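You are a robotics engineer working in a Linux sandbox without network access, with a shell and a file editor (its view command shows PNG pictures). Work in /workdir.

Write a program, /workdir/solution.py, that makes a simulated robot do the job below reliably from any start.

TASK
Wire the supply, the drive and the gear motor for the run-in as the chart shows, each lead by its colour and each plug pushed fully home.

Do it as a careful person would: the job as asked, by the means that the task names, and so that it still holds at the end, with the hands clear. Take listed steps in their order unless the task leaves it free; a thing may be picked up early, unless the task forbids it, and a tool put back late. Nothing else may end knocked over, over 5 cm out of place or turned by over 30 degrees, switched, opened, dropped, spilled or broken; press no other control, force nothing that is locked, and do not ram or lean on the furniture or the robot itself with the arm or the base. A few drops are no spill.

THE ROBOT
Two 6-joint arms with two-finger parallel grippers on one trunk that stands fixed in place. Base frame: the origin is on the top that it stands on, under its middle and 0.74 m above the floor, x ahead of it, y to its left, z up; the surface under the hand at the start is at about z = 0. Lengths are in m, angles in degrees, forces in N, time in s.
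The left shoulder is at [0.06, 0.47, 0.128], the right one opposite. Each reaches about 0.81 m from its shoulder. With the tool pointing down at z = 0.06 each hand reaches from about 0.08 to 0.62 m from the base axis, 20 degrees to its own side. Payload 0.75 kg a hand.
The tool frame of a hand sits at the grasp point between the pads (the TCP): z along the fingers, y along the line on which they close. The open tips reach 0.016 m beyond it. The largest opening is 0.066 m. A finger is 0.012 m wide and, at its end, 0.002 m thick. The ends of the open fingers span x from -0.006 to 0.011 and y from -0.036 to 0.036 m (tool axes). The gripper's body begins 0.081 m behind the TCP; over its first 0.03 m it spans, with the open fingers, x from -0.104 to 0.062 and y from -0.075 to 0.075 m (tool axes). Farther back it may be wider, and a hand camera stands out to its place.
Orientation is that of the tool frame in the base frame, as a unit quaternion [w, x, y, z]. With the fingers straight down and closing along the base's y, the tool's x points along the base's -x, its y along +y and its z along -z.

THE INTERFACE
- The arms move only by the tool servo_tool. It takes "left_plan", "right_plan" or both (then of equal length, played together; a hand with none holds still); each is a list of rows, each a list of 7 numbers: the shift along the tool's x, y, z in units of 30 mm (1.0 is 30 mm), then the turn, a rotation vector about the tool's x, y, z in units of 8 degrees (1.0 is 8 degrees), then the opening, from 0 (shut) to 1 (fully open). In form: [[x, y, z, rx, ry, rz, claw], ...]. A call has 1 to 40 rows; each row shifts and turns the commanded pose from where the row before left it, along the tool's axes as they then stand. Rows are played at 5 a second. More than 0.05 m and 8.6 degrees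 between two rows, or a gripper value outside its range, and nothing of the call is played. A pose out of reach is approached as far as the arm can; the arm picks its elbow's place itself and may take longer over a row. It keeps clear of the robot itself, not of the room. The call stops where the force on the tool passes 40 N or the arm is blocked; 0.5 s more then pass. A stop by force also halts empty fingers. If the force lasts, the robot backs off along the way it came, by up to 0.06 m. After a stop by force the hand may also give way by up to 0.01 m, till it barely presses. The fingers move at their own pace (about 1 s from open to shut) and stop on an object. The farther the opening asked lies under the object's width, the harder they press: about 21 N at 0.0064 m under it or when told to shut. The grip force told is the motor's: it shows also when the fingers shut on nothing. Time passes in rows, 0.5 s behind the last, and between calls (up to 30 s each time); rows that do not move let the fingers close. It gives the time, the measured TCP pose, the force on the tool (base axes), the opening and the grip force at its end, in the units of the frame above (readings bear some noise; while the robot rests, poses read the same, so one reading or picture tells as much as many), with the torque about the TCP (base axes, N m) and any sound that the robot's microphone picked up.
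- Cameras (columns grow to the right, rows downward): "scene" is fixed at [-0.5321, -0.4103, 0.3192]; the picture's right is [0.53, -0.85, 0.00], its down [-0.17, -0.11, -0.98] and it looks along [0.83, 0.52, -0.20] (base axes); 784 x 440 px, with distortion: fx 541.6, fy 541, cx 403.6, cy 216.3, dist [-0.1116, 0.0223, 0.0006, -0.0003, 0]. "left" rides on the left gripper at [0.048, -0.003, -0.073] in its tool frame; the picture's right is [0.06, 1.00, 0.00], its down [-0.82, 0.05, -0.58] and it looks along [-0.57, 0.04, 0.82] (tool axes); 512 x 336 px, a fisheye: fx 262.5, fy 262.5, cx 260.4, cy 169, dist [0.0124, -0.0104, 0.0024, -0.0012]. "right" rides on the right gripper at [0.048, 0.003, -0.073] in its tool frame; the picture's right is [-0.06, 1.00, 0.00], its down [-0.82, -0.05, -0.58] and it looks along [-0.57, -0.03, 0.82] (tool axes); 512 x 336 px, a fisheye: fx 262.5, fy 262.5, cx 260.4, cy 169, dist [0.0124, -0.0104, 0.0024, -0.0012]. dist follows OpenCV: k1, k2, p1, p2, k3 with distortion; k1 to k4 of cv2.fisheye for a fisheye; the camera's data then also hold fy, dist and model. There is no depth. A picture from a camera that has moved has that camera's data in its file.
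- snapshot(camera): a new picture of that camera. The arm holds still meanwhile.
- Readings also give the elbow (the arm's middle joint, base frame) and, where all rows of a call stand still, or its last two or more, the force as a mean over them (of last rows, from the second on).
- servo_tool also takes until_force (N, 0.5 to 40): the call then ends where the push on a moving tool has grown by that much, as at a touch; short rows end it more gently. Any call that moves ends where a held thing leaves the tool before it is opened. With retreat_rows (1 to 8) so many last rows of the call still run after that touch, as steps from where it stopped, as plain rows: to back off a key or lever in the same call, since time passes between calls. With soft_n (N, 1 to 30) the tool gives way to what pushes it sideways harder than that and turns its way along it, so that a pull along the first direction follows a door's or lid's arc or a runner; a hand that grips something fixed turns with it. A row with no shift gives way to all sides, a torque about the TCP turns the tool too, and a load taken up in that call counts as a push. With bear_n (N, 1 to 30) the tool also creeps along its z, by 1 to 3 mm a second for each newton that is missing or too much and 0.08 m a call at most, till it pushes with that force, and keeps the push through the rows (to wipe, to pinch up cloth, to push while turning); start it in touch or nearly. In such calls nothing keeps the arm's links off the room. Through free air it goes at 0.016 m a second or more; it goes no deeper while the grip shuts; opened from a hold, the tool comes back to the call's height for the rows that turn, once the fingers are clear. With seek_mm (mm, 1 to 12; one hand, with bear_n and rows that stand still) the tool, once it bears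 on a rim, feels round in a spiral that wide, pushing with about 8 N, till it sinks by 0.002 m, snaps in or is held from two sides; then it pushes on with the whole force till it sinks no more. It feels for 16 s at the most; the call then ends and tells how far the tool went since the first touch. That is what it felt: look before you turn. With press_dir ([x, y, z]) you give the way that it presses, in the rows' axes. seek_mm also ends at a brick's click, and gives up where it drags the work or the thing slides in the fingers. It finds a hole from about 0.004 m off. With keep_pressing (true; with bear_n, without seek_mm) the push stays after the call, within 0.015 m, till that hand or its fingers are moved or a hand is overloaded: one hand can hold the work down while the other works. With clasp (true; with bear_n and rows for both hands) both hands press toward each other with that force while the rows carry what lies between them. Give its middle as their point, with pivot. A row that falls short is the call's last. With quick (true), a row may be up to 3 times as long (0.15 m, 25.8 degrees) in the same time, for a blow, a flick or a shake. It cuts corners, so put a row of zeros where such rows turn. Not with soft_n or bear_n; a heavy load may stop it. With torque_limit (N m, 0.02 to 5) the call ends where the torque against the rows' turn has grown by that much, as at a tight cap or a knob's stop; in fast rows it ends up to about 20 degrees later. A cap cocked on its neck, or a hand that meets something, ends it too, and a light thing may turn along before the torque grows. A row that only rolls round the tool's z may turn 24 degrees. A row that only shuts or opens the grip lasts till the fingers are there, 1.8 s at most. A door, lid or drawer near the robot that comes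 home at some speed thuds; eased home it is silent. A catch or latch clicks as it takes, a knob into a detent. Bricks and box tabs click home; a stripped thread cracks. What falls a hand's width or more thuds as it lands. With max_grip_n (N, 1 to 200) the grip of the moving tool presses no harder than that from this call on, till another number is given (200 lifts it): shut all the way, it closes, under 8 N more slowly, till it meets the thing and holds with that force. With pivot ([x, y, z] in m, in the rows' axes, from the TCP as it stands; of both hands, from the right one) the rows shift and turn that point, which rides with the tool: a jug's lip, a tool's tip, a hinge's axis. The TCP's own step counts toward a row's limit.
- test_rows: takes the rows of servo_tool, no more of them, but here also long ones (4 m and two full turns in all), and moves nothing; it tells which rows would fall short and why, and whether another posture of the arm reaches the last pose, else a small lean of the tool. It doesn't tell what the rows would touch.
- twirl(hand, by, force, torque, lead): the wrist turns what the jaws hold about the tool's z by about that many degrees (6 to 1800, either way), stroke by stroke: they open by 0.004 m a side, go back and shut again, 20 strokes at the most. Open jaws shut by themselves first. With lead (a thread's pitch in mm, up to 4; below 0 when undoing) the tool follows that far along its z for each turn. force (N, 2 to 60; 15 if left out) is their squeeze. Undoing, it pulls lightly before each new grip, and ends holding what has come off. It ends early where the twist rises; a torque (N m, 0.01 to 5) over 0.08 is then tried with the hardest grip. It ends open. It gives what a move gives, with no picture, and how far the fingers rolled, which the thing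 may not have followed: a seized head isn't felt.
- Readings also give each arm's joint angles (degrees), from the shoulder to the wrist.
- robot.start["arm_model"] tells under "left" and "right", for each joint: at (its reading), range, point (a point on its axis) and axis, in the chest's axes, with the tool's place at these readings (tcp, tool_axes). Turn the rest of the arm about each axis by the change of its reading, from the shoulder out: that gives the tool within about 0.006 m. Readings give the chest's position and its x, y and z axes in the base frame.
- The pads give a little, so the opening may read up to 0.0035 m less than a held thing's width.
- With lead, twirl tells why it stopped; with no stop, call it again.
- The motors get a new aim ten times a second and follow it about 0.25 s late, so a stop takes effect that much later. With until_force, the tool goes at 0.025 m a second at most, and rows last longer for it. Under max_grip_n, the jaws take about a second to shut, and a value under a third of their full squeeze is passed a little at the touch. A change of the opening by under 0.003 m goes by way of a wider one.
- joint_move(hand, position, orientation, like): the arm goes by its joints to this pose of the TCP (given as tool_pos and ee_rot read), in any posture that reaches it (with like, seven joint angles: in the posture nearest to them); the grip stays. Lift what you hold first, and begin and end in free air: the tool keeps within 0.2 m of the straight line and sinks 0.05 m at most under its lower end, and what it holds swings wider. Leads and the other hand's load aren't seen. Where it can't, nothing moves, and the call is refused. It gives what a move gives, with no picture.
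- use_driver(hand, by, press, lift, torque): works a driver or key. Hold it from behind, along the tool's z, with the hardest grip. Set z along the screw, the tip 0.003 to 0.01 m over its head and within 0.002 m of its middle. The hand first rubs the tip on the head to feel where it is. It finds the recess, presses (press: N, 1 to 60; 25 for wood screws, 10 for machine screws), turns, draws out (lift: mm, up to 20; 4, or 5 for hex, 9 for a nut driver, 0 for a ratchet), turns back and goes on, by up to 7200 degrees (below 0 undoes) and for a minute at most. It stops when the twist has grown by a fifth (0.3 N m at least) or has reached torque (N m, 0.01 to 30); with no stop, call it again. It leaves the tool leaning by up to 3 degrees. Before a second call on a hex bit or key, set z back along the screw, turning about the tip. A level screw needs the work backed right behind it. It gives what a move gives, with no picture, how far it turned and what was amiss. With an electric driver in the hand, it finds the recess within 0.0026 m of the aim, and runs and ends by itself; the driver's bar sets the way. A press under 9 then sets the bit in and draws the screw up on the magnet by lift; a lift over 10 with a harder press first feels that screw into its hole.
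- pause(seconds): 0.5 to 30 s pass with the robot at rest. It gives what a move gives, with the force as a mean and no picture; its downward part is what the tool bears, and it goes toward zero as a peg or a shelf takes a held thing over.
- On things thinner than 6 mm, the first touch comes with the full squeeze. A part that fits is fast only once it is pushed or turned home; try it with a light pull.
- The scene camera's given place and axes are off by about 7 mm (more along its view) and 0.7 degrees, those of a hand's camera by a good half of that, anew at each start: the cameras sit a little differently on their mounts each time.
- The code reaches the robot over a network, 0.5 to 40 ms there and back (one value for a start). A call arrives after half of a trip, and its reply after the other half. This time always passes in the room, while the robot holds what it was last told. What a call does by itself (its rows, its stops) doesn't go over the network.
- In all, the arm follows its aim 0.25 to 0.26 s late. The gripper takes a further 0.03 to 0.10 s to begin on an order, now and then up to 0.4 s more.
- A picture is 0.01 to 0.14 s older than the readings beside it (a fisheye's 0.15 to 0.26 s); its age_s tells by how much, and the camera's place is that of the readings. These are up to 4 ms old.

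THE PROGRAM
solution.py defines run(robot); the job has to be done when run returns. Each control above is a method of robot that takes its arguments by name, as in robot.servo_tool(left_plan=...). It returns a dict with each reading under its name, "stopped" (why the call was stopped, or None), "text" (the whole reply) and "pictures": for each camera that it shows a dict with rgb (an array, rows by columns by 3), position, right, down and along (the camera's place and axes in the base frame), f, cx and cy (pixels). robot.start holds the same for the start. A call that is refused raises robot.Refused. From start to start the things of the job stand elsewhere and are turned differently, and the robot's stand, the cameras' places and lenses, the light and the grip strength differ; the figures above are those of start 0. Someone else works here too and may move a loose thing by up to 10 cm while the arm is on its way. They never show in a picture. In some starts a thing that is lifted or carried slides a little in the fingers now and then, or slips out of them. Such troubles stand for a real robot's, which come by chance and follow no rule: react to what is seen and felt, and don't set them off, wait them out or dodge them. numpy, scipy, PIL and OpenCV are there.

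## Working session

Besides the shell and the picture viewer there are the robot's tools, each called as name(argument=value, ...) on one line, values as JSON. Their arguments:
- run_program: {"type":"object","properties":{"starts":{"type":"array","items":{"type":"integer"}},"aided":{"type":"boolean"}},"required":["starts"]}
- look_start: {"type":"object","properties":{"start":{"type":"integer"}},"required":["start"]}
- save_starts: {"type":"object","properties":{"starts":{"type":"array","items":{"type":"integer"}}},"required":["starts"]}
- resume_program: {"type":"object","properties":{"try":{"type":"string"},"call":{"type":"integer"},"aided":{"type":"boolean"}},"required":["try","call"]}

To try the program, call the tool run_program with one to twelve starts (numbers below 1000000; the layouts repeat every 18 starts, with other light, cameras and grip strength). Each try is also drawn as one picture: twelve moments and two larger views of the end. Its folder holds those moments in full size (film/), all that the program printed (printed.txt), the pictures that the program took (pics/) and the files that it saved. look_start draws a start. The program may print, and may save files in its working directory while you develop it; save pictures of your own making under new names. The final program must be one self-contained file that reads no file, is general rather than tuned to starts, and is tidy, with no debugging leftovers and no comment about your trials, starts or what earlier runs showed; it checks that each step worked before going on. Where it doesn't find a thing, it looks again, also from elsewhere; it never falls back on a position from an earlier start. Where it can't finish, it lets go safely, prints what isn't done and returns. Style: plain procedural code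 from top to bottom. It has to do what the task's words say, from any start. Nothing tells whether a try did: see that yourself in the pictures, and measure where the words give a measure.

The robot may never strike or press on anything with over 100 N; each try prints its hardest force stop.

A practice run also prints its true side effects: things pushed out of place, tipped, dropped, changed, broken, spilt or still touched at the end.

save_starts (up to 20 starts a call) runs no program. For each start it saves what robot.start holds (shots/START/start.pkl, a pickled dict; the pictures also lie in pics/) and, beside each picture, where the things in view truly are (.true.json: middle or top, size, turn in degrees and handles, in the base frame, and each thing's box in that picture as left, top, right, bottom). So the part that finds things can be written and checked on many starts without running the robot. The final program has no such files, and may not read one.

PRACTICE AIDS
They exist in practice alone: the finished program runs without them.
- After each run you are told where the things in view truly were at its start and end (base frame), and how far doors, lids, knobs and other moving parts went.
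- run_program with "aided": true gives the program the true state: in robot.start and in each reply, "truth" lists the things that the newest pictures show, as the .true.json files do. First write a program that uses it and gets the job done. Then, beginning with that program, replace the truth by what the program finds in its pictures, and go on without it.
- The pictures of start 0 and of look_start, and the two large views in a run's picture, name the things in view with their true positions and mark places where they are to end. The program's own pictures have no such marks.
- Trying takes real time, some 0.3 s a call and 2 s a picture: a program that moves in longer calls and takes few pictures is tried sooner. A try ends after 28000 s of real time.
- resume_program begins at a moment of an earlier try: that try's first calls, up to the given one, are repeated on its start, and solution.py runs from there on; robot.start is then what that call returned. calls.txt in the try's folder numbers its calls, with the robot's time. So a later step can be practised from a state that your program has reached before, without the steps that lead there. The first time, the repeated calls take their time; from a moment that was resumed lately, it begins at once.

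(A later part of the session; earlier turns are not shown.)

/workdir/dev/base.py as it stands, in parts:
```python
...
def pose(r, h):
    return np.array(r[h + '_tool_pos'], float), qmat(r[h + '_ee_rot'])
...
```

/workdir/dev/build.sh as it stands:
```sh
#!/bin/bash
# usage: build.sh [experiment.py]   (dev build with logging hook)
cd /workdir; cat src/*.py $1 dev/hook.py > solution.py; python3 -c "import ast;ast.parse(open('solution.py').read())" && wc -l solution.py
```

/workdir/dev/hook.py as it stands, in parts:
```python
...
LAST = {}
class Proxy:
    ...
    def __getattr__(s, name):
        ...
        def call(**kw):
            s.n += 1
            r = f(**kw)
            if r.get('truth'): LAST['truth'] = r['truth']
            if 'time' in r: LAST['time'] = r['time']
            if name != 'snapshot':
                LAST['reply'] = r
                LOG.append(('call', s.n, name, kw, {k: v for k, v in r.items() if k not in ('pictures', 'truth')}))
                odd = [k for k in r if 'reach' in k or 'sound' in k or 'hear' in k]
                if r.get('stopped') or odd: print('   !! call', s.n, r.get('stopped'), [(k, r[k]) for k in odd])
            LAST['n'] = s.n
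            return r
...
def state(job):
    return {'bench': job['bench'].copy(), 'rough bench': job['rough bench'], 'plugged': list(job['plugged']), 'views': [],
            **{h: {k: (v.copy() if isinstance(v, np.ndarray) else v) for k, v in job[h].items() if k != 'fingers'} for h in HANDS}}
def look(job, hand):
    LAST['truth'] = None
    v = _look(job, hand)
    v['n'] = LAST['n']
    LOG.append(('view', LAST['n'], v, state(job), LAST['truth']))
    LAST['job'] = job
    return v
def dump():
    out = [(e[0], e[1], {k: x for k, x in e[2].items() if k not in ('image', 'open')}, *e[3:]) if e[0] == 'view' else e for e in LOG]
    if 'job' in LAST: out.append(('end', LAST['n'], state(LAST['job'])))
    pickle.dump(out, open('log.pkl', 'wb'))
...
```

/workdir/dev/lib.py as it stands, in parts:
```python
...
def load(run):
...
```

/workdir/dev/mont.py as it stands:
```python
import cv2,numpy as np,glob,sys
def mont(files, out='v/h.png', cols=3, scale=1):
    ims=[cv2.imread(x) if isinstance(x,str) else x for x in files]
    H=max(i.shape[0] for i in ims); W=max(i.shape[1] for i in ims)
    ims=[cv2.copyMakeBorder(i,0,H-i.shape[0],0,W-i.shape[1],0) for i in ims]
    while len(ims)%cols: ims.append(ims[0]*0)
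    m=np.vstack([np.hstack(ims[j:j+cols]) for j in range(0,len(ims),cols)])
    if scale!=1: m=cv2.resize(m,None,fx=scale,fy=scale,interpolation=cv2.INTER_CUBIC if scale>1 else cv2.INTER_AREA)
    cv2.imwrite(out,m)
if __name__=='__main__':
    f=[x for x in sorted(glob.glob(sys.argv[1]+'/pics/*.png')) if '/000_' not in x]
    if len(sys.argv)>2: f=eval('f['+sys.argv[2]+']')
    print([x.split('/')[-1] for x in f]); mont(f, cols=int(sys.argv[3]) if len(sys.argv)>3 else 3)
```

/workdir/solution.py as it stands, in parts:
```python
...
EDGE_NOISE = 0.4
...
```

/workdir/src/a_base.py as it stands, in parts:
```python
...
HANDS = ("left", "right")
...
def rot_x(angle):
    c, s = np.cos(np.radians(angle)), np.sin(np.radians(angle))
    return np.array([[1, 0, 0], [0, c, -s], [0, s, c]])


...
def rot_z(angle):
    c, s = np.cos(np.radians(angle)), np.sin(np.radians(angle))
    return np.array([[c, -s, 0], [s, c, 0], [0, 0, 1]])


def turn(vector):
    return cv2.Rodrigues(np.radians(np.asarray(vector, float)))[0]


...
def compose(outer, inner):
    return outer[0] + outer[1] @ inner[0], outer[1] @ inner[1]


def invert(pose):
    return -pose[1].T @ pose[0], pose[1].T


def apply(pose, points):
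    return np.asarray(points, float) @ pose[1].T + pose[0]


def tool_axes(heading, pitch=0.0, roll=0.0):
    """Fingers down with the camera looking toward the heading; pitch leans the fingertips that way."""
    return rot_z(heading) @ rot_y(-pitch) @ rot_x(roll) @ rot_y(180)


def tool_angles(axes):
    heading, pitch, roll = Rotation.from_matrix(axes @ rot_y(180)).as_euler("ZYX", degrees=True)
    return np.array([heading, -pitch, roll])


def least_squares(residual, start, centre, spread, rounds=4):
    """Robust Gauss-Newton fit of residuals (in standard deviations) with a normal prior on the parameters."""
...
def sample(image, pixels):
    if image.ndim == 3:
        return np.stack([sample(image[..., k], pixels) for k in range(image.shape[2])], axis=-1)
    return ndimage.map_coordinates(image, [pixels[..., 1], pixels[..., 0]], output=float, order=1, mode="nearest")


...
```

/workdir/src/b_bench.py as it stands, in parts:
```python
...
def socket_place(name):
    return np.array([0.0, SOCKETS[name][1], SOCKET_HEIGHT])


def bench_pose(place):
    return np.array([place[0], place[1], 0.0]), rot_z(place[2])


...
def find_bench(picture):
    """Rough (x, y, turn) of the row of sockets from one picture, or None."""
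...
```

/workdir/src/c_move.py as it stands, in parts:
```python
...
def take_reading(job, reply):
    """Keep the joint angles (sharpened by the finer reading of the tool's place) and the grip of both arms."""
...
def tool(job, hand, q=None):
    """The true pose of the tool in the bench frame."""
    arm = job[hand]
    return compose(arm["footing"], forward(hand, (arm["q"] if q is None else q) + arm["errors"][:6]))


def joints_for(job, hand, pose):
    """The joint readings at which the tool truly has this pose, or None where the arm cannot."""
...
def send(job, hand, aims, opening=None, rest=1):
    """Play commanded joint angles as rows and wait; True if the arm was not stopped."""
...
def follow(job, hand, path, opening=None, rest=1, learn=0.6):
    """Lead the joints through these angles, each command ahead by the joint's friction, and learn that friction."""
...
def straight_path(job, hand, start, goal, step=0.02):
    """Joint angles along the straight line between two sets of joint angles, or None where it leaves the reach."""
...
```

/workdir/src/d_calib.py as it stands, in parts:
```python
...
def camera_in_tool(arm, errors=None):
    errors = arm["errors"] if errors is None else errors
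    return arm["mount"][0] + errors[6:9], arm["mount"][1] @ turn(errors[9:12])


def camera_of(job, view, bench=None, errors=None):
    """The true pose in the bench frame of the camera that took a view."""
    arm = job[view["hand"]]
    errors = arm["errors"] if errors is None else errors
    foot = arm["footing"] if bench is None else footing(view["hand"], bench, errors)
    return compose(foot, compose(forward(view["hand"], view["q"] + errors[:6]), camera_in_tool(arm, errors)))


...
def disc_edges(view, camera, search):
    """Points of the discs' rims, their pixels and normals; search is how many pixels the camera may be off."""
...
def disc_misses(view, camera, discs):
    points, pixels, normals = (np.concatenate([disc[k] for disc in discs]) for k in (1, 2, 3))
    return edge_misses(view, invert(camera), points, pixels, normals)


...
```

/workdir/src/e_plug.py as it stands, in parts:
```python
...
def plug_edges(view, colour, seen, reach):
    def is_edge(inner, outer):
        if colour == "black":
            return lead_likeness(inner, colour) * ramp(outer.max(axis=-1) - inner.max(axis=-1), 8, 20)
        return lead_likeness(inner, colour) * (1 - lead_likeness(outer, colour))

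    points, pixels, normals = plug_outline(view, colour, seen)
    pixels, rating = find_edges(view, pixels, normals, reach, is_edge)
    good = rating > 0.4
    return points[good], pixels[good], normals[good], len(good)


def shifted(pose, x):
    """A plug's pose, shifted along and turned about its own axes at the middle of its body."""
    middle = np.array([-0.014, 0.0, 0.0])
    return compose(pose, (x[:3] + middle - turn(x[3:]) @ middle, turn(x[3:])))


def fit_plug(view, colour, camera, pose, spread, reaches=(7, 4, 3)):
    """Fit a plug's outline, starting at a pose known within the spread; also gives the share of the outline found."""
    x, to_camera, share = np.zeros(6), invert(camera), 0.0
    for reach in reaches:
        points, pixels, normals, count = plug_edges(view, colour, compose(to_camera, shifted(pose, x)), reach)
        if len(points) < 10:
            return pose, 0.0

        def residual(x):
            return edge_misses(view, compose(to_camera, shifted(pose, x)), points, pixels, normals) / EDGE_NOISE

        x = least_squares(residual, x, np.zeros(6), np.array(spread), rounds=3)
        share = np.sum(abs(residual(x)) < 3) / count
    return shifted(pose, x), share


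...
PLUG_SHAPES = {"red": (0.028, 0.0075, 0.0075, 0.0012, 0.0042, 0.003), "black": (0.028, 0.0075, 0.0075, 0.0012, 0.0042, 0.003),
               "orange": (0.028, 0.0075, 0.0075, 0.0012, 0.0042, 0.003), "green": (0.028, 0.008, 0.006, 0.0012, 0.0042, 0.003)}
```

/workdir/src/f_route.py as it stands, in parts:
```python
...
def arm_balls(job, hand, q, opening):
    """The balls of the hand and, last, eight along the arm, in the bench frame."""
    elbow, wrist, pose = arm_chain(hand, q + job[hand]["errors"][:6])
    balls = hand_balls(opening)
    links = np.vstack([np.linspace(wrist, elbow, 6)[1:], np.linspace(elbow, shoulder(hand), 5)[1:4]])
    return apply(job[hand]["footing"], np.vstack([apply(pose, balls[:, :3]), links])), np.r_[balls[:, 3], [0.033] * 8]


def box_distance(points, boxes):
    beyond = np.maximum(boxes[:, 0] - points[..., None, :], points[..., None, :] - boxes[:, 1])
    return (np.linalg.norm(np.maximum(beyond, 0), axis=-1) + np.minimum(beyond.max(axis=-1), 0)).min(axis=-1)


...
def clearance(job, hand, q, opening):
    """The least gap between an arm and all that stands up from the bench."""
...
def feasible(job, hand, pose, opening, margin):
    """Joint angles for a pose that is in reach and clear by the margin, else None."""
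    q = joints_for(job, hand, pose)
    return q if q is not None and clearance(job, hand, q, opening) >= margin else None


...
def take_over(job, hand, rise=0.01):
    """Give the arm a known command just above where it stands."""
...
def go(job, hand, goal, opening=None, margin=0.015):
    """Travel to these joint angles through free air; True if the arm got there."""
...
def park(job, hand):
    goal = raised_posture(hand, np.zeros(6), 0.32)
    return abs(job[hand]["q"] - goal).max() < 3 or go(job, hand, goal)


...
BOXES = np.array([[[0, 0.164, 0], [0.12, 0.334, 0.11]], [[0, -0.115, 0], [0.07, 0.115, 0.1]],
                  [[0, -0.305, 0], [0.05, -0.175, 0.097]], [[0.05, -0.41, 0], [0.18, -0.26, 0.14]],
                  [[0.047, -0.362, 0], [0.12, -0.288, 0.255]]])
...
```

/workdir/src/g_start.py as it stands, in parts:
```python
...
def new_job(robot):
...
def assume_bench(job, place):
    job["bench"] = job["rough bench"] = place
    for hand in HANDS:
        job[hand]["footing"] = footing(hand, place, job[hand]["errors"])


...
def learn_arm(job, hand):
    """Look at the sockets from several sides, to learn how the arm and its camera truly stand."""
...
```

View /workdir/v/h.png

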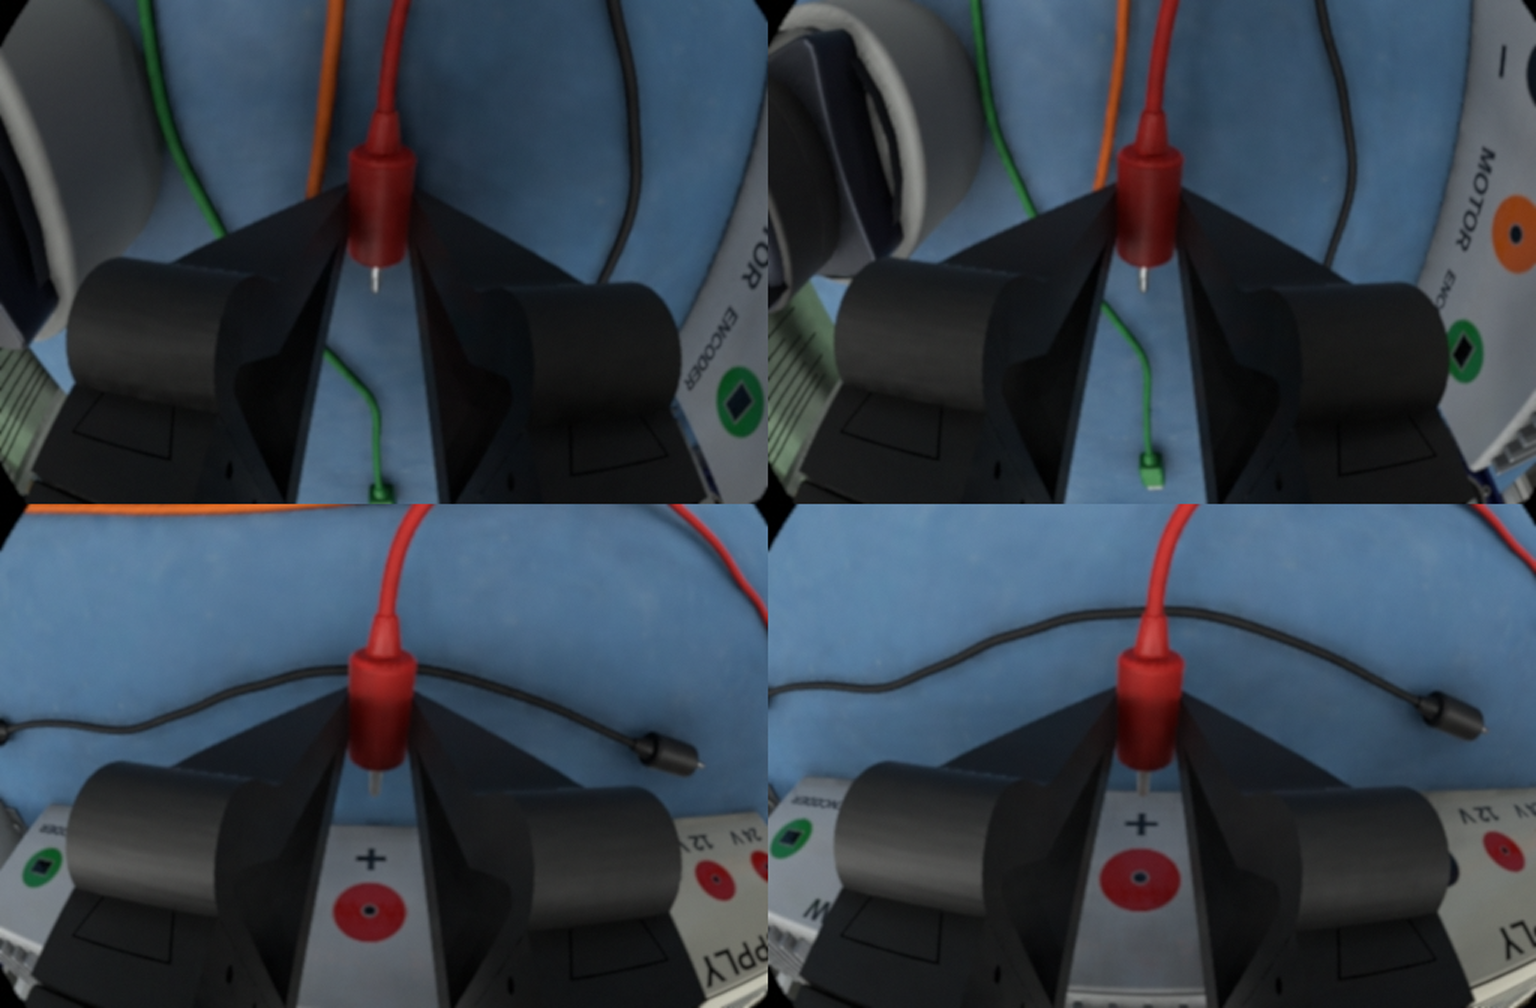

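```bash
cd /workdir; python3 - <<'E'
def sub(f,a,b,n=1):
    s=open(f).read(); assert a in s,(f,a); open(f,'w').write(s.replace(a,b))
sub('src/e_plug.py','    good = rating > 0.4\n    return points[good], pixels[good], normals[good], len(good)',
 '    visible = sample(view["open"], pixels) > 2\n    good = visible & (rating > 0.4)\n    return points[good], pixels[good], normals[good], max(visible.sum(), 1)')
sub('src/e_plug.py','"green": (0.028, 0.008, 0.006,','"green": (0.028, 0.008, 0.0075,')
sub('dev/hook.py',"def dump():",'''def checkpoint(job, **extra):
    st = state(job); st.update(extra)
    for h in HANDS: st[h]['fingers'] = bool(job[h]['fingers'])
    n = LAST['n'] + LAST.get('n0', 0)
    pickle.dump(st, open('check%d.pkl' % n, 'wb')); print('checkpoint', n)
def restore(robot, run, n):
    job = pickle.load(open('/workdir/runs/%s/check%d.pkl' % (run, n), 'rb')); job['robot'] = robot; LAST['n0'] = n
    take_reading(job, robot.start)
    return job
def dump():''')
E
cat > dev/x3.py <<'E'

FINGERTIPS = np.array([[-0.002, 0.0, 0.0152], [0.0085, 0.0, 0.0162]])
PAD = np.array([0.003, 0.0, 0.0105])
PIN = {"red": 0.014, "black": 0.014, "orange": 0.0095, "green": 0.012}
TOT = {'red': 0.054, 'black': 0.054, 'orange': 0.050, 'green': 0.053}

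def grip_pose(plug, pitch, back=0.014):
    axes = plug[1] @ tool_axes(0, pitch)
    place = apply(plug, [-back, 0, 0]) - axes @ PAD
    return place + [0, 0, max(0, 0.001 - apply((place, axes), FINGERTIPS)[:, 2].min())], axes

def raised(pose, shift):
    return pose[0] + shift, pose[1]

def slide(job, hand, pose, opening=None, step=0.01, rest=1, learn=0.6):
    goal = joints_for(job, hand, pose)
    return follow(job, hand, straight_path(job, hand, job[hand]["q"], goal, step), opening, rest, learn)

def true_plug(job, colour, near, view):
    tb = invert(bench_pose(job['bench']))
    ts = [t for t in job['robot'].start['truth'] if t['name'] == colour + ' plug']
    t = min(ts, key=lambda t: np.linalg.norm(apply(tb, t['centre'])[:2] - near))
    o = [u for u in ts if u is not t][0]
    R = max((rot_z(t['yaw'] + f) for f in (90, -90)), key=lambda R: R[:, 0] @ (np.array(t['centre']) - o['centre']))
    c = apply(tb, t['centre']); c[2] = 0.0075; R = tb[1] @ R
    return c + R[:, 0] * (0.04 - TOT[colour] / 2), R

def show(name, pose):
    print(name, (pose[0] * 1000).round(1), Rotation.from_matrix(pose[1]).as_euler('ZYX', degrees=True).round(1))

def sharp_camera(job, view, search=8):
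    view["discs"] = disc_edges(view, camera_of(job, view), search)
    if not view["discs"]:
        return camera_of(job, view)
    bias = job[view["hand"]]["errors"][17]
    w = least_squares(lambda w: (disc_misses(view, camera_of(job, dict(view, q=view["q"] + w)), view["discs"]) + bias) / EDGE_NOISE, np.zeros(6), np.zeros(6), np.full(6, 0.1))
    return camera_of(job, dict(view, q=view["q"] + w))

def pick(job, hand, colour, plug, pitch, touch=False):
    grip = grip_pose(plug, pitch)
    print('go', go(job, hand, joints_for(job, hand, raised(grip, [0, 0, 0.05])), 0.036, 0.005))
    for h in (0.022, 0.008):
        v = look(job, hand)
        plug, share = fit_plug(v, colour, camera_of(job, v), plug, [.005, .005, .0003, .1, .1, 5], (10, 5, 3)); show('fit %.2f' % share, plug)
        plug = (np.r_[plug[0][:2], 0.0075], rot_z(np.degrees(np.arctan2(plug[1][1, 0], plug[1][0, 0]))))
        grip = grip_pose(plug, pitch)
        slide(job, hand, raised(grip, [0, 0, h]))
        print('  miss', ((tool(job, hand)[0] - grip[0]) * 1000).round(1))
    for h in ((0.004, 0.002, 0.001, 0, -0.001, -0.002, -0.003, -0.004) if touch else (0.003, 0.0)):
        slide(job, hand, raised(grip, [0, 0, h]), learn=0.6 if h > 0 else 0)
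        print('  down', h, ((tool(job, hand)[0] - grip[0]) * 1000).round(1), 'tip', (apply(tool(job, hand), FINGERTIPS)[:, 2].min() * 1000).round(1), job[hand]['force'])
    if touch:
        slide(job, hand, raised(grip, [0, 0, 0.003])); slide(job, hand, grip); print(((tool(job, hand)[0] - grip[0]) * 1000).round(1))
    send(job, hand, [], 0.0, rest=6)
    held = compose(invert(tool(job, hand)), plug); show('held prior', compose((np.zeros(3), tool_axes(0)), held)); print(job[hand]['opening'])
    slide(job, hand, raised(grip, [0, 0, 0.05]), rest=2)
    return held

def in_hand(job, view, colour, held, spread=(.002, .001, .001, .1, 4, 2)):
    fit, share = fit_plug(view, colour, camera_in_tool(job[view['hand']]), held, spread, (6, 3, 3))
    show('held %.2f' % share, compose((np.zeros(3), tool_axes(0)), fit))
    return fit

def aim_pose(name, colour, held, gap, off=(0, 0)):
    want = (socket_place(name) + [-gap - PIN[colour], *off], np.eye(3))
    a = tool_angles(held[1].T)
    axes = tool_axes(a[0], a[1], 0) if colour != 'green' else held[1].T
    return want[0] - axes @ held[0], axes

def run(robot):
    job = new_job(robot)
    assume_bench(job, find_bench(robot.start["pictures"]["scene"]))
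    for hand in HANDS: take_over(job, hand)
    print([park(job, hand) for hand in HANDS])
    hand, colour, name = "left", "red", "24 V"
    learn_arm(job, hand)
    checkpoint(job)
    held = pick(job, hand, colour, true_plug(job, colour, (-0.05, 0.3), None), 20, True)
    held = in_hand(job, look(job, hand), colour, held)
    print('go', go(job, hand, joints_for(job, hand, aim_pose(name, colour, held, 0.025)), None, 0.005))
    held = in_hand(job, look(job, hand), colour, held)
    tip = apply(held, [PIN[colour], 0, 0])
    for gap in (0.02, 0.016, 0.012):
        slide(job, hand, aim_pose(name, colour, held, gap))
        print(gap, ((apply(tool(job, hand), tip) - socket_place(name)) * 1000).round(1), job[hand]['force'])
    checkpoint(job, held=held)
    v = look(job, hand); held = in_hand(job, v, colour, held); tip = apply(held, [PIN[colour], 0, 0])
    true = compose(sharp_camera(job, v), invert(camera_in_tool(job[hand])))
    off = apply(tool(job, hand), tip) - apply(true, tip); print('off', off * 1000, len(v['discs']))
    for gap in (0.009, 0.006, 0.004, 0.002, 0.0, -0.002, -0.004, -0.006, -0.008, -0.01, -0.012, -0.014, -0.016, -0.018, -0.02):
        slide(job, hand, raised(aim_pose(name, colour, held, gap), off), learn=0.6 if gap > 0 else 0)
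        print(gap, ((apply(tool(job, hand), tip) - off - socket_place(name)) * 1000).round(1), job[hand]['force'])
        if gap in (0.002, -0.004, -0.012, -0.02): in_hand(job, look(job, hand), colour, held)
E
dev/build.sh dev/x3.py
```

```text
996 solution.py
```

run_program(starts=[0], aided=true)

```text
start 0: the program ran to its end; ended at 89 s after 63 calls; force stops 11, the hardest at 62 N; side effects: none; picture: runs/011_start0/film.png
truly, at the start (base frame, m): red lead middle [0.143, 0.141, 0.003]; red plug middle [0.181, 0.318, 0.008], turned -11.0 degrees; red plug middle [0.112, -0.037, 0.008], turned 176.0 degrees; black lead middle [0.174, 0.03, 0.003]; black plug middle [0.19, 0.207, 0.008], turned -12.0 degrees; black plug middle [0.183, -0.149, 0.008], turned -175.0 degrees; orange lead middle [0.082, -0.028, 0.007]; orange plug middle [0.082, 0.145, 0.008], turned -176.0 degrees; orange plug middle [0.027, -0.196, 0.008], turned 172.0 degrees; green lead middle [0.073, -0.065, 0.003]; green plug middle [0.046, 0.112, 0.008], turned 8.0 degrees; green plug middle [0.097, -0.241, 0.008], turned -178.0 degrees; wiring chart middle [0.516, -0.015, 0.142], turned -109.0 degrees
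truly, at the end (base frame, m): red lead middle [0.143, 0.141, 0.003]; red plug middle [0.181, 0.318, 0.008], turned -11.0 degrees; red plug middle [0.112, -0.037, 0.008], turned 176.0 degrees; black lead middle [0.174, 0.03, 0.003]; black plug middle [0.19, 0.207, 0.008], turned -12.0 degrees; black plug middle [0.183, -0.149, 0.008], turned -175.0 degrees; orange lead middle [0.082, -0.028, 0.007]; orange plug middle [0.082, 0.145, 0.008], turned -176.0 degrees; orange plug middle [0.027, -0.196, 0.008], turned 172.0 degrees; green lead middle [0.073, -0.065, 0.003]; green plug middle [0.046, 0.112, 0.008], turned 8.0 degrees; green plug middle [0.097, -0.241, 0.008], turned -178.0 degrees; wiring chart middle [0.516, -0.015, 0.142], turned -109.0 degrees
call 30 stopped in row 3 (left hand): the force on the tool passed its limit at 49 N (the readings are from after the stop); the commanded pose is now the measured one []
  down -0.001 [ 2.3 -8.6 16.6] tip 17.8 [-0.2 -0.6  1.3]
   !! call 31 stopped in row 4 (left hand): the force on the tool passed its limit at 49 N (the readings are from after the stop); the commanded pose is now the measured one []
  down -0.002 [ 2.5 -9.1 16.3] tip 17.5 [-0.4 -0.6  4. ]
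   !! call 32 stopped in row 4 (left hand): the force on the tool passed its limit at 48 N (the readings are from after the stop); the commanded pose is now the measured one []
  down -0.003 [ 2.5 -9.8 16. ] tip 17.2 [-0.3 -0.1  2.8]
   !! call 33 stopped in row 4 (left hand): the force on the tool passed its limit at 54 N (the readings are from after the stop); the commanded pose is now the measured one []
  down -0.004 [  2.7 -10.3  15.7] tip 17.0 [ 0.3 -1.4  2.5]
   !! call 34 stopped in row 3 (left hand): the force on the tool passed its limit at 51 N (the readings are from after the stop); the commanded pose is now the measured one []
   !! call 35 stopped in row 3 (left hand): the force on the tool passed its limit at 55 N (the readings are from after the stop); the commanded pose is now the measured one []
[ 3.2 -9.1 16.4]
held prior [ 14.4   5.1 -33.4] [-4.3 17.1  2.7]
0.0
held 0.00 [ 14.4   5.1 -33.4] [-4.3 17.1  2.7]
go True
held 0.00 [ 14.4   5.1 -33.4] [-4.3 17.1  2.7]
0.02 [-20.3  -0.    0.7] [-2.   5.2 -0.4]
0.016 [-16.   -0.5   0.9] [-2.2  5.3 -2.2]
0.012 [-11.7  -0.4  -0.4] [-3.5  4.9 -0.1]
checkpoint 43
held 0.00 [ 14.4   5.1 -33.4] [-4.3 17.1  2.7]
off [0.6067 0.2172 0.3107] 1
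0.009 [-8.9  0.4 -0.1] [-2.1  4.2 -0.6]
0.006 [-6.2 -0.6 -0.7] [-3.2  4.1  1.2]
0.004 [-4.4  0.5 -0.9] [-2.3  4.9  0.6]
0.002 [-1.9  1.  -0.5] [-2.4  4.5 -0.7]
held 0.00 [ 14.4   5.1 -33.4] [-4.3 17.1  2.7]
0.0 [-0.4 -0.8  0.2] [-1.9  3.4  0.6]
-0.002 [ 2.2  0.7 -0.4] [-1.   0.3  3.2]
-0.004 [ 5.   1.3 -0.4] [ 0.3 -3.6 -1.9]
held 0.00 [ 14.4   5.1 -33.4] [-4.3 17.1  2.7]
-0.006 [ 7.4 -0.7  1.5] [-3.1  4.  -0.6]
-0.008 [8.8 0.1 0.4] [-0.2 -1.9  3.1]
-0.01 [9.3 0.2 0.3] [-2.1  4.2 -0.3]
-0.012 [12.8 -0.8  1.2] [-2.2  4.3 -0.7]
held 0.00 [ 14.4   5.1 -33.4] [-4.3 17.1  2.7]
-0.014 [14.2  0.   0.4] [-0.5 -0.9  3.6]
-0.016 [15.2  0.7  0.1] [-1.3 -0.1  2.6]
-0.018 [18.2 -0.8  0.5] [-2.6  3.3  0.5]
-0.02 [21.   0.5  0.4] [ 0.3 -0.5  2.2]
held 0.00 [ 14.4   5.1 -33.4] [-4.3 17.1  2.7]
cpu 12 s, robot time 88.9, calls 63
```

```bash
cd /workdir; head -30 runs/011_start0/printed.txt | cut -c1-220; python3 - <<'E'
import sys,glob; sys.path.insert(0,'dev')
from mont import mont
f=sorted(glob.glob('runs/011_start0/pics/*left.png'))
print(f[9:13])
mont(f[9:11],cols=2,scale=1.3)
E
```

```text
[True, True]
checkpoint 20
go True
fit 0.94 [-51.  338.7   9. ] [79. -0.  0.]
  miss [ 0.8 -0.2 22.9]
fit 0.90 [-51.3 337.2   9.6] [79.  -0.1  0. ]
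   !! call 25 stopped in row 3 (left hand): the force on the tool passed its limit at 44 N (the readings are from after the stop); the commanded pose is now the measured one []
  miss [ 1.9 -3.8 18.8]
   !! call 26 stopped in row 3 (left hand): the force on the tool passed its limit at 52 N (the readings are from after the stop); the commanded pose is now the measured one []
  down 0.004 [ 2.  -6.5 17.7] tip 18.8 [-0.1 -0.2  2.5]
   !! call 27 stopped in row 3 (left hand): the force on the tool passed its limit at 52 N (the readings are from after the stop); the commanded pose is now the measured one []
  down 0.002 [ 2.2 -7.1 17.4] tip 18.6 [-1.  -0.3  3.8]
   !! call 28 stopped in row 3 (left hand): the force on the tool passed its limit at 62 N (the readings are from after the stop); the commanded pose is now the measured one []
  down 0.001 [ 2.1 -8.  17. ] tip 18.1 [-0.4  0.2  2.5]
   !! call 29 stopped in row 3 (left hand): the force on the tool passed its limit at 49 N (the readings are from after the stop); the commanded pose is now the measured one []
  down 0 [ 2.3 -8.2 16.8] tip 18.0 [-0.2  0.2  2.6]
   !! call 30 stopped in row 3 (left hand): the force on the tool passed its limit at 49 N (the readings are from after the stop); the commanded pose is now the measured one []
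  down -0.001 [ 2.3 -8.6 16.6] tip 17.8 [-0.2 -0.6  1.3]
   !! call 31 stopped in row 4 (left hand): the force on the tool passed its limit at 49 N (the readings are from after the stop); the commanded pose is now the measured one []
  down -0.002 [ 2.5 -9.1 16.3] tip 17.5 [-0.4 -0.6  4. ]
   !! call 32 stopped in row 4 (left hand): the force on the tool passed its limit at 48 N (the readings are from after the stop); the commanded pose is now the measured one []
  down -0.003 [ 2.5 -9.8 16. ] tip 17.2 [-0.3 -0.1  2.8]
   !! call 33 stopped in row 4 (left hand): the force on the tool passed its limit at 54 N (the readings are from after the stop); the commanded pose is now the measured one []
  down -0.004 [  2.7 -10.3  15.7] tip 17.0 [ 0.3 -1.4  2.5]
   !! call 34 stopped in row 3 (left hand): the force on the tool passed its limit at 51 N (the readings are from after the stop); the commanded pose is now the measured one []
   !! call 35 stopped in row 3 (left hand): the force on the tool passed its limit at 55 N (the readings are from after the stop); the commanded pose is now the measured one []
[ 3.2 -9.1 16.4]
held prior [ 14.4   5.1 -33.4] [-4.3 17.1  2.7]
0.0
held 0.00 [ 14.4   5.1 -33.4] [-4.3 17.1  2.7]
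['runs/011_start0/pics/029_left.png', 'runs/011_start0/pics/031_left.png', 'runs/011_start0/pics/048_left.png', 'runs/011_start0/pics/050_left.png']
```

View /workdir/v/h.png

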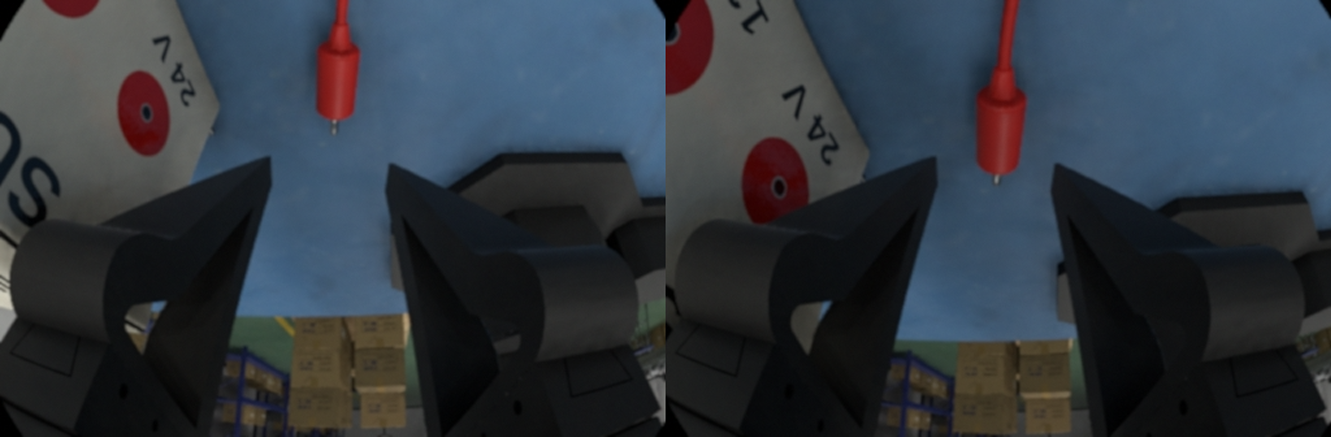

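```bash
cd /workdir; cat > /tmp/a.py <<'E'
import sys; sys.path.insert(0,'/workdir/dev')
from lib import *
job,V,C=load('011_start0')
for c in C:
    if 23<c[1]<37:
        take_reading(job,c[4]); p,r=arm_balls(job,'left',job['left']['q'],0.036); d=box_distance(p,BOXES)-r
        print(c[1],tool(job,'left')[0],tool_angles(tool(job,'left')[1]),clearance(job,'left',job['left']['q'],0.036).round(4),np.argmin(d),p[np.argmin(d)],[c[4][k] for k in c[4] if 'sound' in k])
print(C[26][4]['text'])
E
python3 /tmp/a.py
```

```text
25 [-0.052  0.319  0.038] [82.238 18.668 -2.517] 0.0007 12 [-0.007  0.28   0.135] []
26 [-0.052  0.316  0.037] [83.614 17.75  -3.046] 0.0005 12 [-0.006  0.28   0.135] []
27 [-0.052  0.316  0.037] [83.935 17.583 -3.466] 0.0007 12 [-0.007  0.279  0.135] []
28 [-0.052  0.315  0.036] [84.272 17.283 -3.579] 0.0005 12 [-0.007  0.279  0.135] []
29 [-0.052  0.314  0.036] [84.294 17.21  -3.701] 0.0005 12 [-0.007  0.279  0.135] []
30 [-0.052  0.314  0.036] [84.484 17.057 -3.801] 0.0005 12 [-0.007  0.279  0.135] []
31 [-0.052  0.314  0.035] [84.732 16.912 -4.052] 0.0005 12 [-0.007  0.279  0.135] []
32 [-0.052  0.313  0.035] [85.094 16.58  -4.193] 0.0005 12 [-0.007  0.279  0.135] []
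33 [-0.051  0.312  0.035] [85.316 16.434 -4.372] 0.0005 12 [-0.007  0.279  0.135] []
34 [-0.051  0.314  0.036] [83.986 17.043 -3.891] 0.0006 12 [-0.006  0.279  0.135] []
35 [-0.051  0.314  0.036] [84.375 16.775 -4.089] 0.0006 12 [-0.006  0.279  0.135] []
36 [-0.051  0.314  0.036] [84.375 16.775 -4.089] 0.0006 12 [-0.006  0.279  0.135] []
time: 68.7
left_tool_pos: [0.1797, 0.3122, 0.0694]
left_ee_rot: [0.134, -0.642, 0.748, 0.102]
left_wrist_force: [-0.4, -0.7, -5.0]
left_mean force: [-0.09, -0.52, -5.1]
left_ft_torque: [-0.11, -0.1, -0.05]
left_opening: 0.0
left_grasp_force: 16.7
left_joint angles: [64.5, -10.6, 0.0, 136.5, -12.4, 70.0, 151.7]
left_elbow: [0.0631, 0.467, 0.4339]
right_tool_pos: [0.2613, -0.4693, 0.3208]
right_ee_rot: [-0.001, -0.001, 1.0, -0.001]
right_wrist_force: [-0.6, -0.1, 0.7]
right_mean force: [0.14, -0.33, -0.04]
right_ft_torque: [-0.05, 0.0, 0.04]
right_opening: 0.066
right_grasp_force: 0.0
right_joint angles: [0.3, -26.8, 0.0, 97.8, -0.1, 109.1, 0.2]
right_elbow: [-0.0223, -0.4699, 0.4243]
left joints allow a turn about the tool's z of: [320.0, -20.0]
chest position: [-0.0, -0.0, 0.1282]
chest axes: [[1.0, 0.0, 0.0], [0.0, 1.0, 0.0], [0.0, 0.0, 1.0]]
stops so far: 11, the hardest at 62 N
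```

```bash
cd /workdir; python3 - <<'E'
def sub(f,a,b,n=1):
    s=open(f).read(); assert a in s,(f,a); open(f,'w').write(s.replace(a,b))
sub('src/e_plug.py','''    x, to_camera, share = np.zeros(6), invert(camera), 0.0''','''    x, to_camera, share = np.zeros(7), invert(camera), 0.0''')
sub('src/e_plug.py','''points, pixels, normals) / EDGE_NOISE

        x = least_squares(residual, x, np.zeros(6), np.array(spread), rounds=3)''','''points, pixels, normals) / noise + x[6] / noise

        noise = EDGE_NOISE * np.sqrt(max(len(points) / 20, 1))
        x = least_squares(residual, x, np.r_[np.zeros(6), 0.3], np.r_[spread, 0.3], rounds=3)''')
sub('src/e_plug.py','np.sum(abs(residual(x)) < 3) / count','np.sum(abs(residual(x)) * noise < 1.2) / count')
sub('src/e_plug.py','turn(x[3:]) @ middle, turn(x[3:])))','turn(x[3:6]) @ middle, turn(x[3:6])))')
sub('dev/x3.py','''def grip_pose(plug, pitch, back=0.014):
    axes = plug[1] @ tool_axes(0, pitch)
    place = apply(plug, [-back, 0, 0]) - axes @ PAD
    return place + [0, 0, max(0, 0.001 - apply((place, axes), FINGERTIPS)[:, 2].min())], axes
''','''def grip_pose(plug, pitch, roll, opening=0.02, back=0.014):
    axes = plug[1] @ rot_x(roll) @ tool_axes(0, pitch)
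    place = apply(plug, [-back, 0, 0]) - axes @ PAD
    tips = np.vstack([FINGERTIPS + [0, s * opening / 2, 0] for s in (1, -1)])
    up = plug[1] @ rot_x(roll)[:, 2]
    return place + up / up[2] * max(0, 0.001 - apply((place, axes), tips)[:, 2].min()), axes
''')
sub('dev/x3.py','''    grip = grip_pose(plug, pitch)
    print('go',''','''    roll = next(r for r in (0, 5, -5, 10, -10, 15, -15, 20, -20, 25, -25, 30, -30) if feasible(job, hand, grip_pose(plug, pitch, r), 0.03, 0.006) is not None)
    print('roll', roll)
    grip = grip_pose(plug, pitch, roll)
    print('go',''')
sub('dev/x3.py',"grip = grip_pose(plug, pitch)\n        slide(job, hand, raised(grip, [0, 0, h]))","grip = grip_pose(plug, pitch, roll)\n        slide(job, hand, raised(grip, -h * grip[1][:, 2]), 0.03 if h > 0.01 else 0.022)")
sub('dev/x3.py',"'tip', (apply(tool(job, hand), FINGERTIPS)[:, 2].min()","'tip', (apply(tool(job, hand), np.vstack([FINGERTIPS + [0, s * job[hand]['opening'] / 2, 0] for s in (1, -1)]))[:, 2].min()")
sub('dev/x3.py','''    job = new_job(robot)
    assume_bench(job, find_bench(robot.start["pictures"]["scene"]))
    for hand in HANDS: take_over(job, hand)
    print([park(job, hand) for hand in HANDS])
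    hand, colour, name = "left", "red", "24 V"
    learn_arm(job, hand)
    checkpoint(job)
    held = pick(job, hand, colour, true_plug(job, colour, (-0.05, 0.3), None), 20, True)''','''    job = restore(robot, '011_start0', 20)
    hand, colour, name = "left", "red", "24 V"
    held = pick(job, hand, colour, (np.array([-0.051, 0.338, 0.0075]), rot_z(79)), 20, True)''')
E
dev/build.sh dev/x3.py; sed -n 17,23p runs/011_start0/calls.txt | cut -c1-150
```

```text
996 solution.py
17 39.1 s servo_tool
18 39.1 s snapshot
19 42.8 s servo_tool
20 42.8 s snapshot
21 50.8 s servo_tool
22 50.8 s snapshot
23 52.2 s servo_tool
```

```bash
cd /workdir; python3 - <<'E'
def sub(f,a,b,n=1):
    s=open(f).read(); assert a in s,(f,a); open(f,'w').write(s.replace(a,b))
sub('dev/hook.py',"n = LAST['n'] + LAST.get('n0', 0)","n = LAST['moved'] + LAST.get('n0', 0)")
sub('dev/hook.py',"                LAST['reply'] = r\n","                LAST['reply'] = r\n                if name != 'test_rows': LAST['moved'] = s.n\n")
sub('dev/x3.py',"'011_start0', 20)","'011_start0', 19)")
E
mv runs/011_start0/check20.pkl runs/011_start0/check19.pkl; dev/build.sh dev/x3.py
```

```text
997 solution.py
```

resume_program(try="runs/011_start0", call=19, aided=true)

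```text
start 0: the program ran to its end; ended at 43 s after 0 calls; force stops 0; side effects: none; picture: runs/012_start0/film.png
truly, at the start (base frame, m): red lead middle [0.143, 0.141, 0.003]; red plug middle [0.181, 0.318, 0.008], turned -11.0 degrees; red plug middle [0.112, -0.037, 0.008], turned 176.0 degrees; black lead middle [0.174, 0.03, 0.003]; black plug middle [0.19, 0.207, 0.008], turned -12.0 degrees; black plug middle [0.183, -0.149, 0.008], turned -175.0 degrees; orange lead middle [0.082, -0.028, 0.007]; orange plug middle [0.082, 0.145, 0.008], turned -176.0 degrees; orange plug middle [0.027, -0.196, 0.008], turned 172.0 degrees; green lead middle [0.073, -0.065, 0.003]; green plug middle [0.046, 0.112, 0.008], turned 8.0 degrees; green plug middle [0.097, -0.241, 0.008], turned -178.0 degrees; wiring chart middle [0.516, -0.015, 0.142], turned -109.0 degrees
truly, at the end (base frame, m): red lead middle [0.143, 0.141, 0.003]; red plug middle [0.181, 0.318, 0.008], turned -11.0 degrees; red plug middle [0.112, -0.037, 0.008], turned 176.0 degrees; black lead middle [0.174, 0.03, 0.003]; black plug middle [0.19, 0.207, 0.008], turned -12.0 degrees; black plug middle [0.183, -0.149, 0.008], turned -175.0 degrees; orange lead middle [0.082, -0.028, 0.007]; orange plug middle [0.082, 0.145, 0.008], turned -176.0 degrees; orange plug middle [0.027, -0.196, 0.008], turned 172.0 degrees; green lead middle [0.073, -0.065, 0.003]; green plug middle [0.046, 0.112, 0.008], turned 8.0 degrees; green plug middle [0.097, -0.241, 0.008], turned -178.0 degrees; wiring chart middle [0.516, -0.015, 0.142], turned -109.0 degrees
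roll -25
Traceback (most recent call last):
  File "solution.py", line 993, in run
    _run(Proxy(robot))
    ~~~~^^^^^^^^^^^^^^
  File "solution.py", line 923, in run
    held = pick(job, hand, colour, (np.array([-0.051, 0.338, 0.0075]), rot_z(79)), 20, True)
  File "solution.py", line 891, in pick
    print('go', go(job, hand, joints_for(job, hand, raised(grip, [0, 0, 0.05])), 0.036, 0.005))
                ~~^^^^^^^^^^^^^^^^^^^^^^^^^^^^^^^^^^^^^^^^^^^^^^^^^^^^^^^^^^^^^^^^^^^^^^^^^^^^
  File "solution.py", line 757, in go
    path = route(job, hand, arm["q"], goal, max(arm["opening"], opening or 0), margin)
  File "solution.py", line 725, in route
    needed = min(margin, *(clearance(job, hand, q, opening) - 0.002 for q in (start, goal)))
  File "solution.py", line 725, in <genexpr>
    needed = min(margin, *(clearance(job, hand, q, opening) - 0.002 for q in (start, goal)))
                           ~~~~~~~~~^^^^^^^^^^^^^^^^^^^^^^^
  File "solution.py", line 683, in clearance
    points, radii = arm_balls(job, hand, q, opening)
                    ~~~~~~~~~^^^^^^^^^^^^^^^^^^^^^^^
  File "solution.py", line 661, in arm_balls
    elbow, wrist, pose = arm_chain(hand, q + job[hand]["errors"][:6])
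                                         ~~^~~~~~~~~~~~~~~~~~~~~~~~~
TypeError: unsupported operand type(s) for +: 'NoneType' and 'float'

cpu 0 s, robot time None, calls None
```

```bash
cd /workdir; python3 - <<'E'
def sub(f,a,b,n=1):
    s=open(f).read(); assert a in s,(f,a); open(f,'w').write(s.replace(a,b))
sub('dev/x3.py','"left", "red", "24 V"','"left", "red", "+"')
sub('dev/x3.py','(np.array([-0.051, 0.338, 0.0075]), rot_z(79))','(np.array([-0.124, -0.041, 0.0075]), rot_z(-94))')
E
dev/build.sh dev/x3.py
```

```text
997 solution.py
```

resume_program(try="runs/011_start0", call=19, aided=true)

```text
start 0: the program ran to its end; ended at 85 s after 43 calls; force stops 0; side effects: ri red lead b is still touched; picture: runs/013_start0/film.png
truly, at the start (base frame, m): red lead middle [0.143, 0.141, 0.003]; red plug middle [0.181, 0.318, 0.008], turned -11.0 degrees; red plug middle [0.112, -0.037, 0.008], turned 176.0 degrees; black lead middle [0.174, 0.03, 0.003]; black plug middle [0.19, 0.207, 0.008], turned -12.0 degrees; black plug middle [0.183, -0.149, 0.008], turned -175.0 degrees; orange lead middle [0.082, -0.028, 0.007]; orange plug middle [0.082, 0.145, 0.008], turned -176.0 degrees; orange plug middle [0.027, -0.196, 0.008], turned 172.0 degrees; green lead middle [0.073, -0.065, 0.003]; green plug middle [0.046, 0.112, 0.008], turned 8.0 degrees; green plug middle [0.097, -0.241, 0.008], turned -178.0 degrees; wiring chart middle [0.516, -0.015, 0.142], turned -109.0 degrees
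truly, at the end (base frame, m): red lead middle [0.148, 0.16, 0.012]; red plug middle [0.174, 0.322, 0.008], turned -28.0 degrees; red plug middle [0.208, 0.068, 0.043], turned -90.0 degrees; black lead middle [0.174, 0.03, 0.003]; black plug middle [0.19, 0.207, 0.008], turned -12.0 degrees; black plug middle [0.183, -0.149, 0.008], turned -175.0 degrees; orange lead middle [0.082, -0.028, 0.007]; orange plug middle [0.082, 0.145, 0.008], turned -176.0 degrees; orange plug middle [0.027, -0.196, 0.008], turned 172.0 degrees; green lead middle [0.073, -0.065, 0.003]; green plug middle [0.046, 0.112, 0.008], turned 8.0 degrees; green plug middle [0.097, -0.241, 0.008], turned -178.0 degrees; wiring chart middle [0.516, -0.015, 0.142], turned -109.0 degrees
roll 0
go True
fit 0.94 [-124.2  -39.6    7.7] [-93.9  -0.   -0. ]
  miss [ 0.7  7.6 21.3]
fit 0.93 [-123.1  -39.7    7.8] [-94.  -0.  -0.]
  miss [0.4 2.5 7.4]
  down 0.004 [-1.6 -0.5  5. ] tip 5.9 [0.  6.7 1.2]
  down 0.002 [-1.6 -1.   1.9] tip 2.9 [-0.4  0.5  2.5]
  down 0.001 [-0.4  1.4  0.2] tip 1.2 [-0.3  6.5  0.6]
  down 0 [ 1.2 -0.7  0.5] tip 1.4 [-0.5  3.7  1.8]
  down -0.001 [ 0.7 -0.8  0.4] tip 1.3 [-0.1 -1.5  2.8]
  down -0.002 [-0.1 -0.8 -0.7] tip 0.2 [ 0.2 -1.   3. ]
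  down -0.003 [ 0.1 -0.7 -1.1] tip -0.1 [-1.   1.3  8.5]
  down -0.004 [ 0.1 -0.7 -1.2] tip -0.3 [ 0.3  1.7 11.9]
[-0.3 -0.8  0.6]
held prior [  9.3   0.8 -16.9] [ 0.4 20.   0.1]
0.0142
held 0.79 [  8.2   0.  -13.5] [ 0.1 16.5 -0. ]
go True
held 0.78 [  7.6   0.  -12.8] [-0.3 17.5 -0.2]
0.02 [-21.   -0.3  -0.5] [-1.6  7.5  0.5]
0.016 [-17.4  -0.6   0. ] [ 0.3 -7.4 -2.3]
0.012 [-11.8   0.9   0.6] [-0.9  4.3  1.4]
checkpoint 42
held 0.68 [  7.2   0.  -12.4] [-0.2 18.2 -0.2]
off [0.4635 0.3122 0.1082] 5
0.009 [-8.  -0.5  0.9] [-0.6  3.4  1.3]
0.006 [-6.4  0.2 -0.6] [-1.8  6.4  0.9]
0.004 [-4.4 -0.2 -1.7] [-2.2  6.4 -0.4]
0.002 [-3.7 -1.3 -0.7] [-2.2  1.2 -4.7]
held 0.61 [  6.8   0.  -12.2] [-0.3 19.4 -0.2]
0.0 [-3.7 -1.3 -0.5] [-3.  -7.6 -3.6]
-0.002 [-3.7 -1.3 -0.5] [-3.8 -9.8 -3.1]
-0.004 [-3.5 -2.3 -1.4] [-9.7  8.6  1.1]
held 0.63 [  6.8   0.  -12.2] [-0.3 19.5 -0.2]
-0.006 [-3.5 -2.3 -1.4] [-11.    6.9   0.4]
-0.008 [-3.5 -2.6 -1.6] [-10.6   7.    0.9]
-0.01 [-3.4 -2.6 -1.6] [-13.7   5.9   3.5]
-0.012 [-3.4 -2.9 -1.6] [-15.    7.7   1.6]
held 0.67 [  6.9   0.1 -12. ] [-0.1 19.1 -0.1]
-0.014 [-3.3 -3.3 -1.8] [-17.2  10.2   4.3]
-0.016 [-3.3 -3.5 -1.9] [-18.    9.    4.2]
-0.018 [-3.3 -4.  -2.6] [-19.5   4.8   5.8]
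-0.02 [-3.3 -4.2 -2.7] [-21.3   8.4   3.9]
held 0.65 [  6.7   0.1 -12.1] [ 0.3 19.1  0. ]
cpu 1 s, robot time 85.2, calls 43
```

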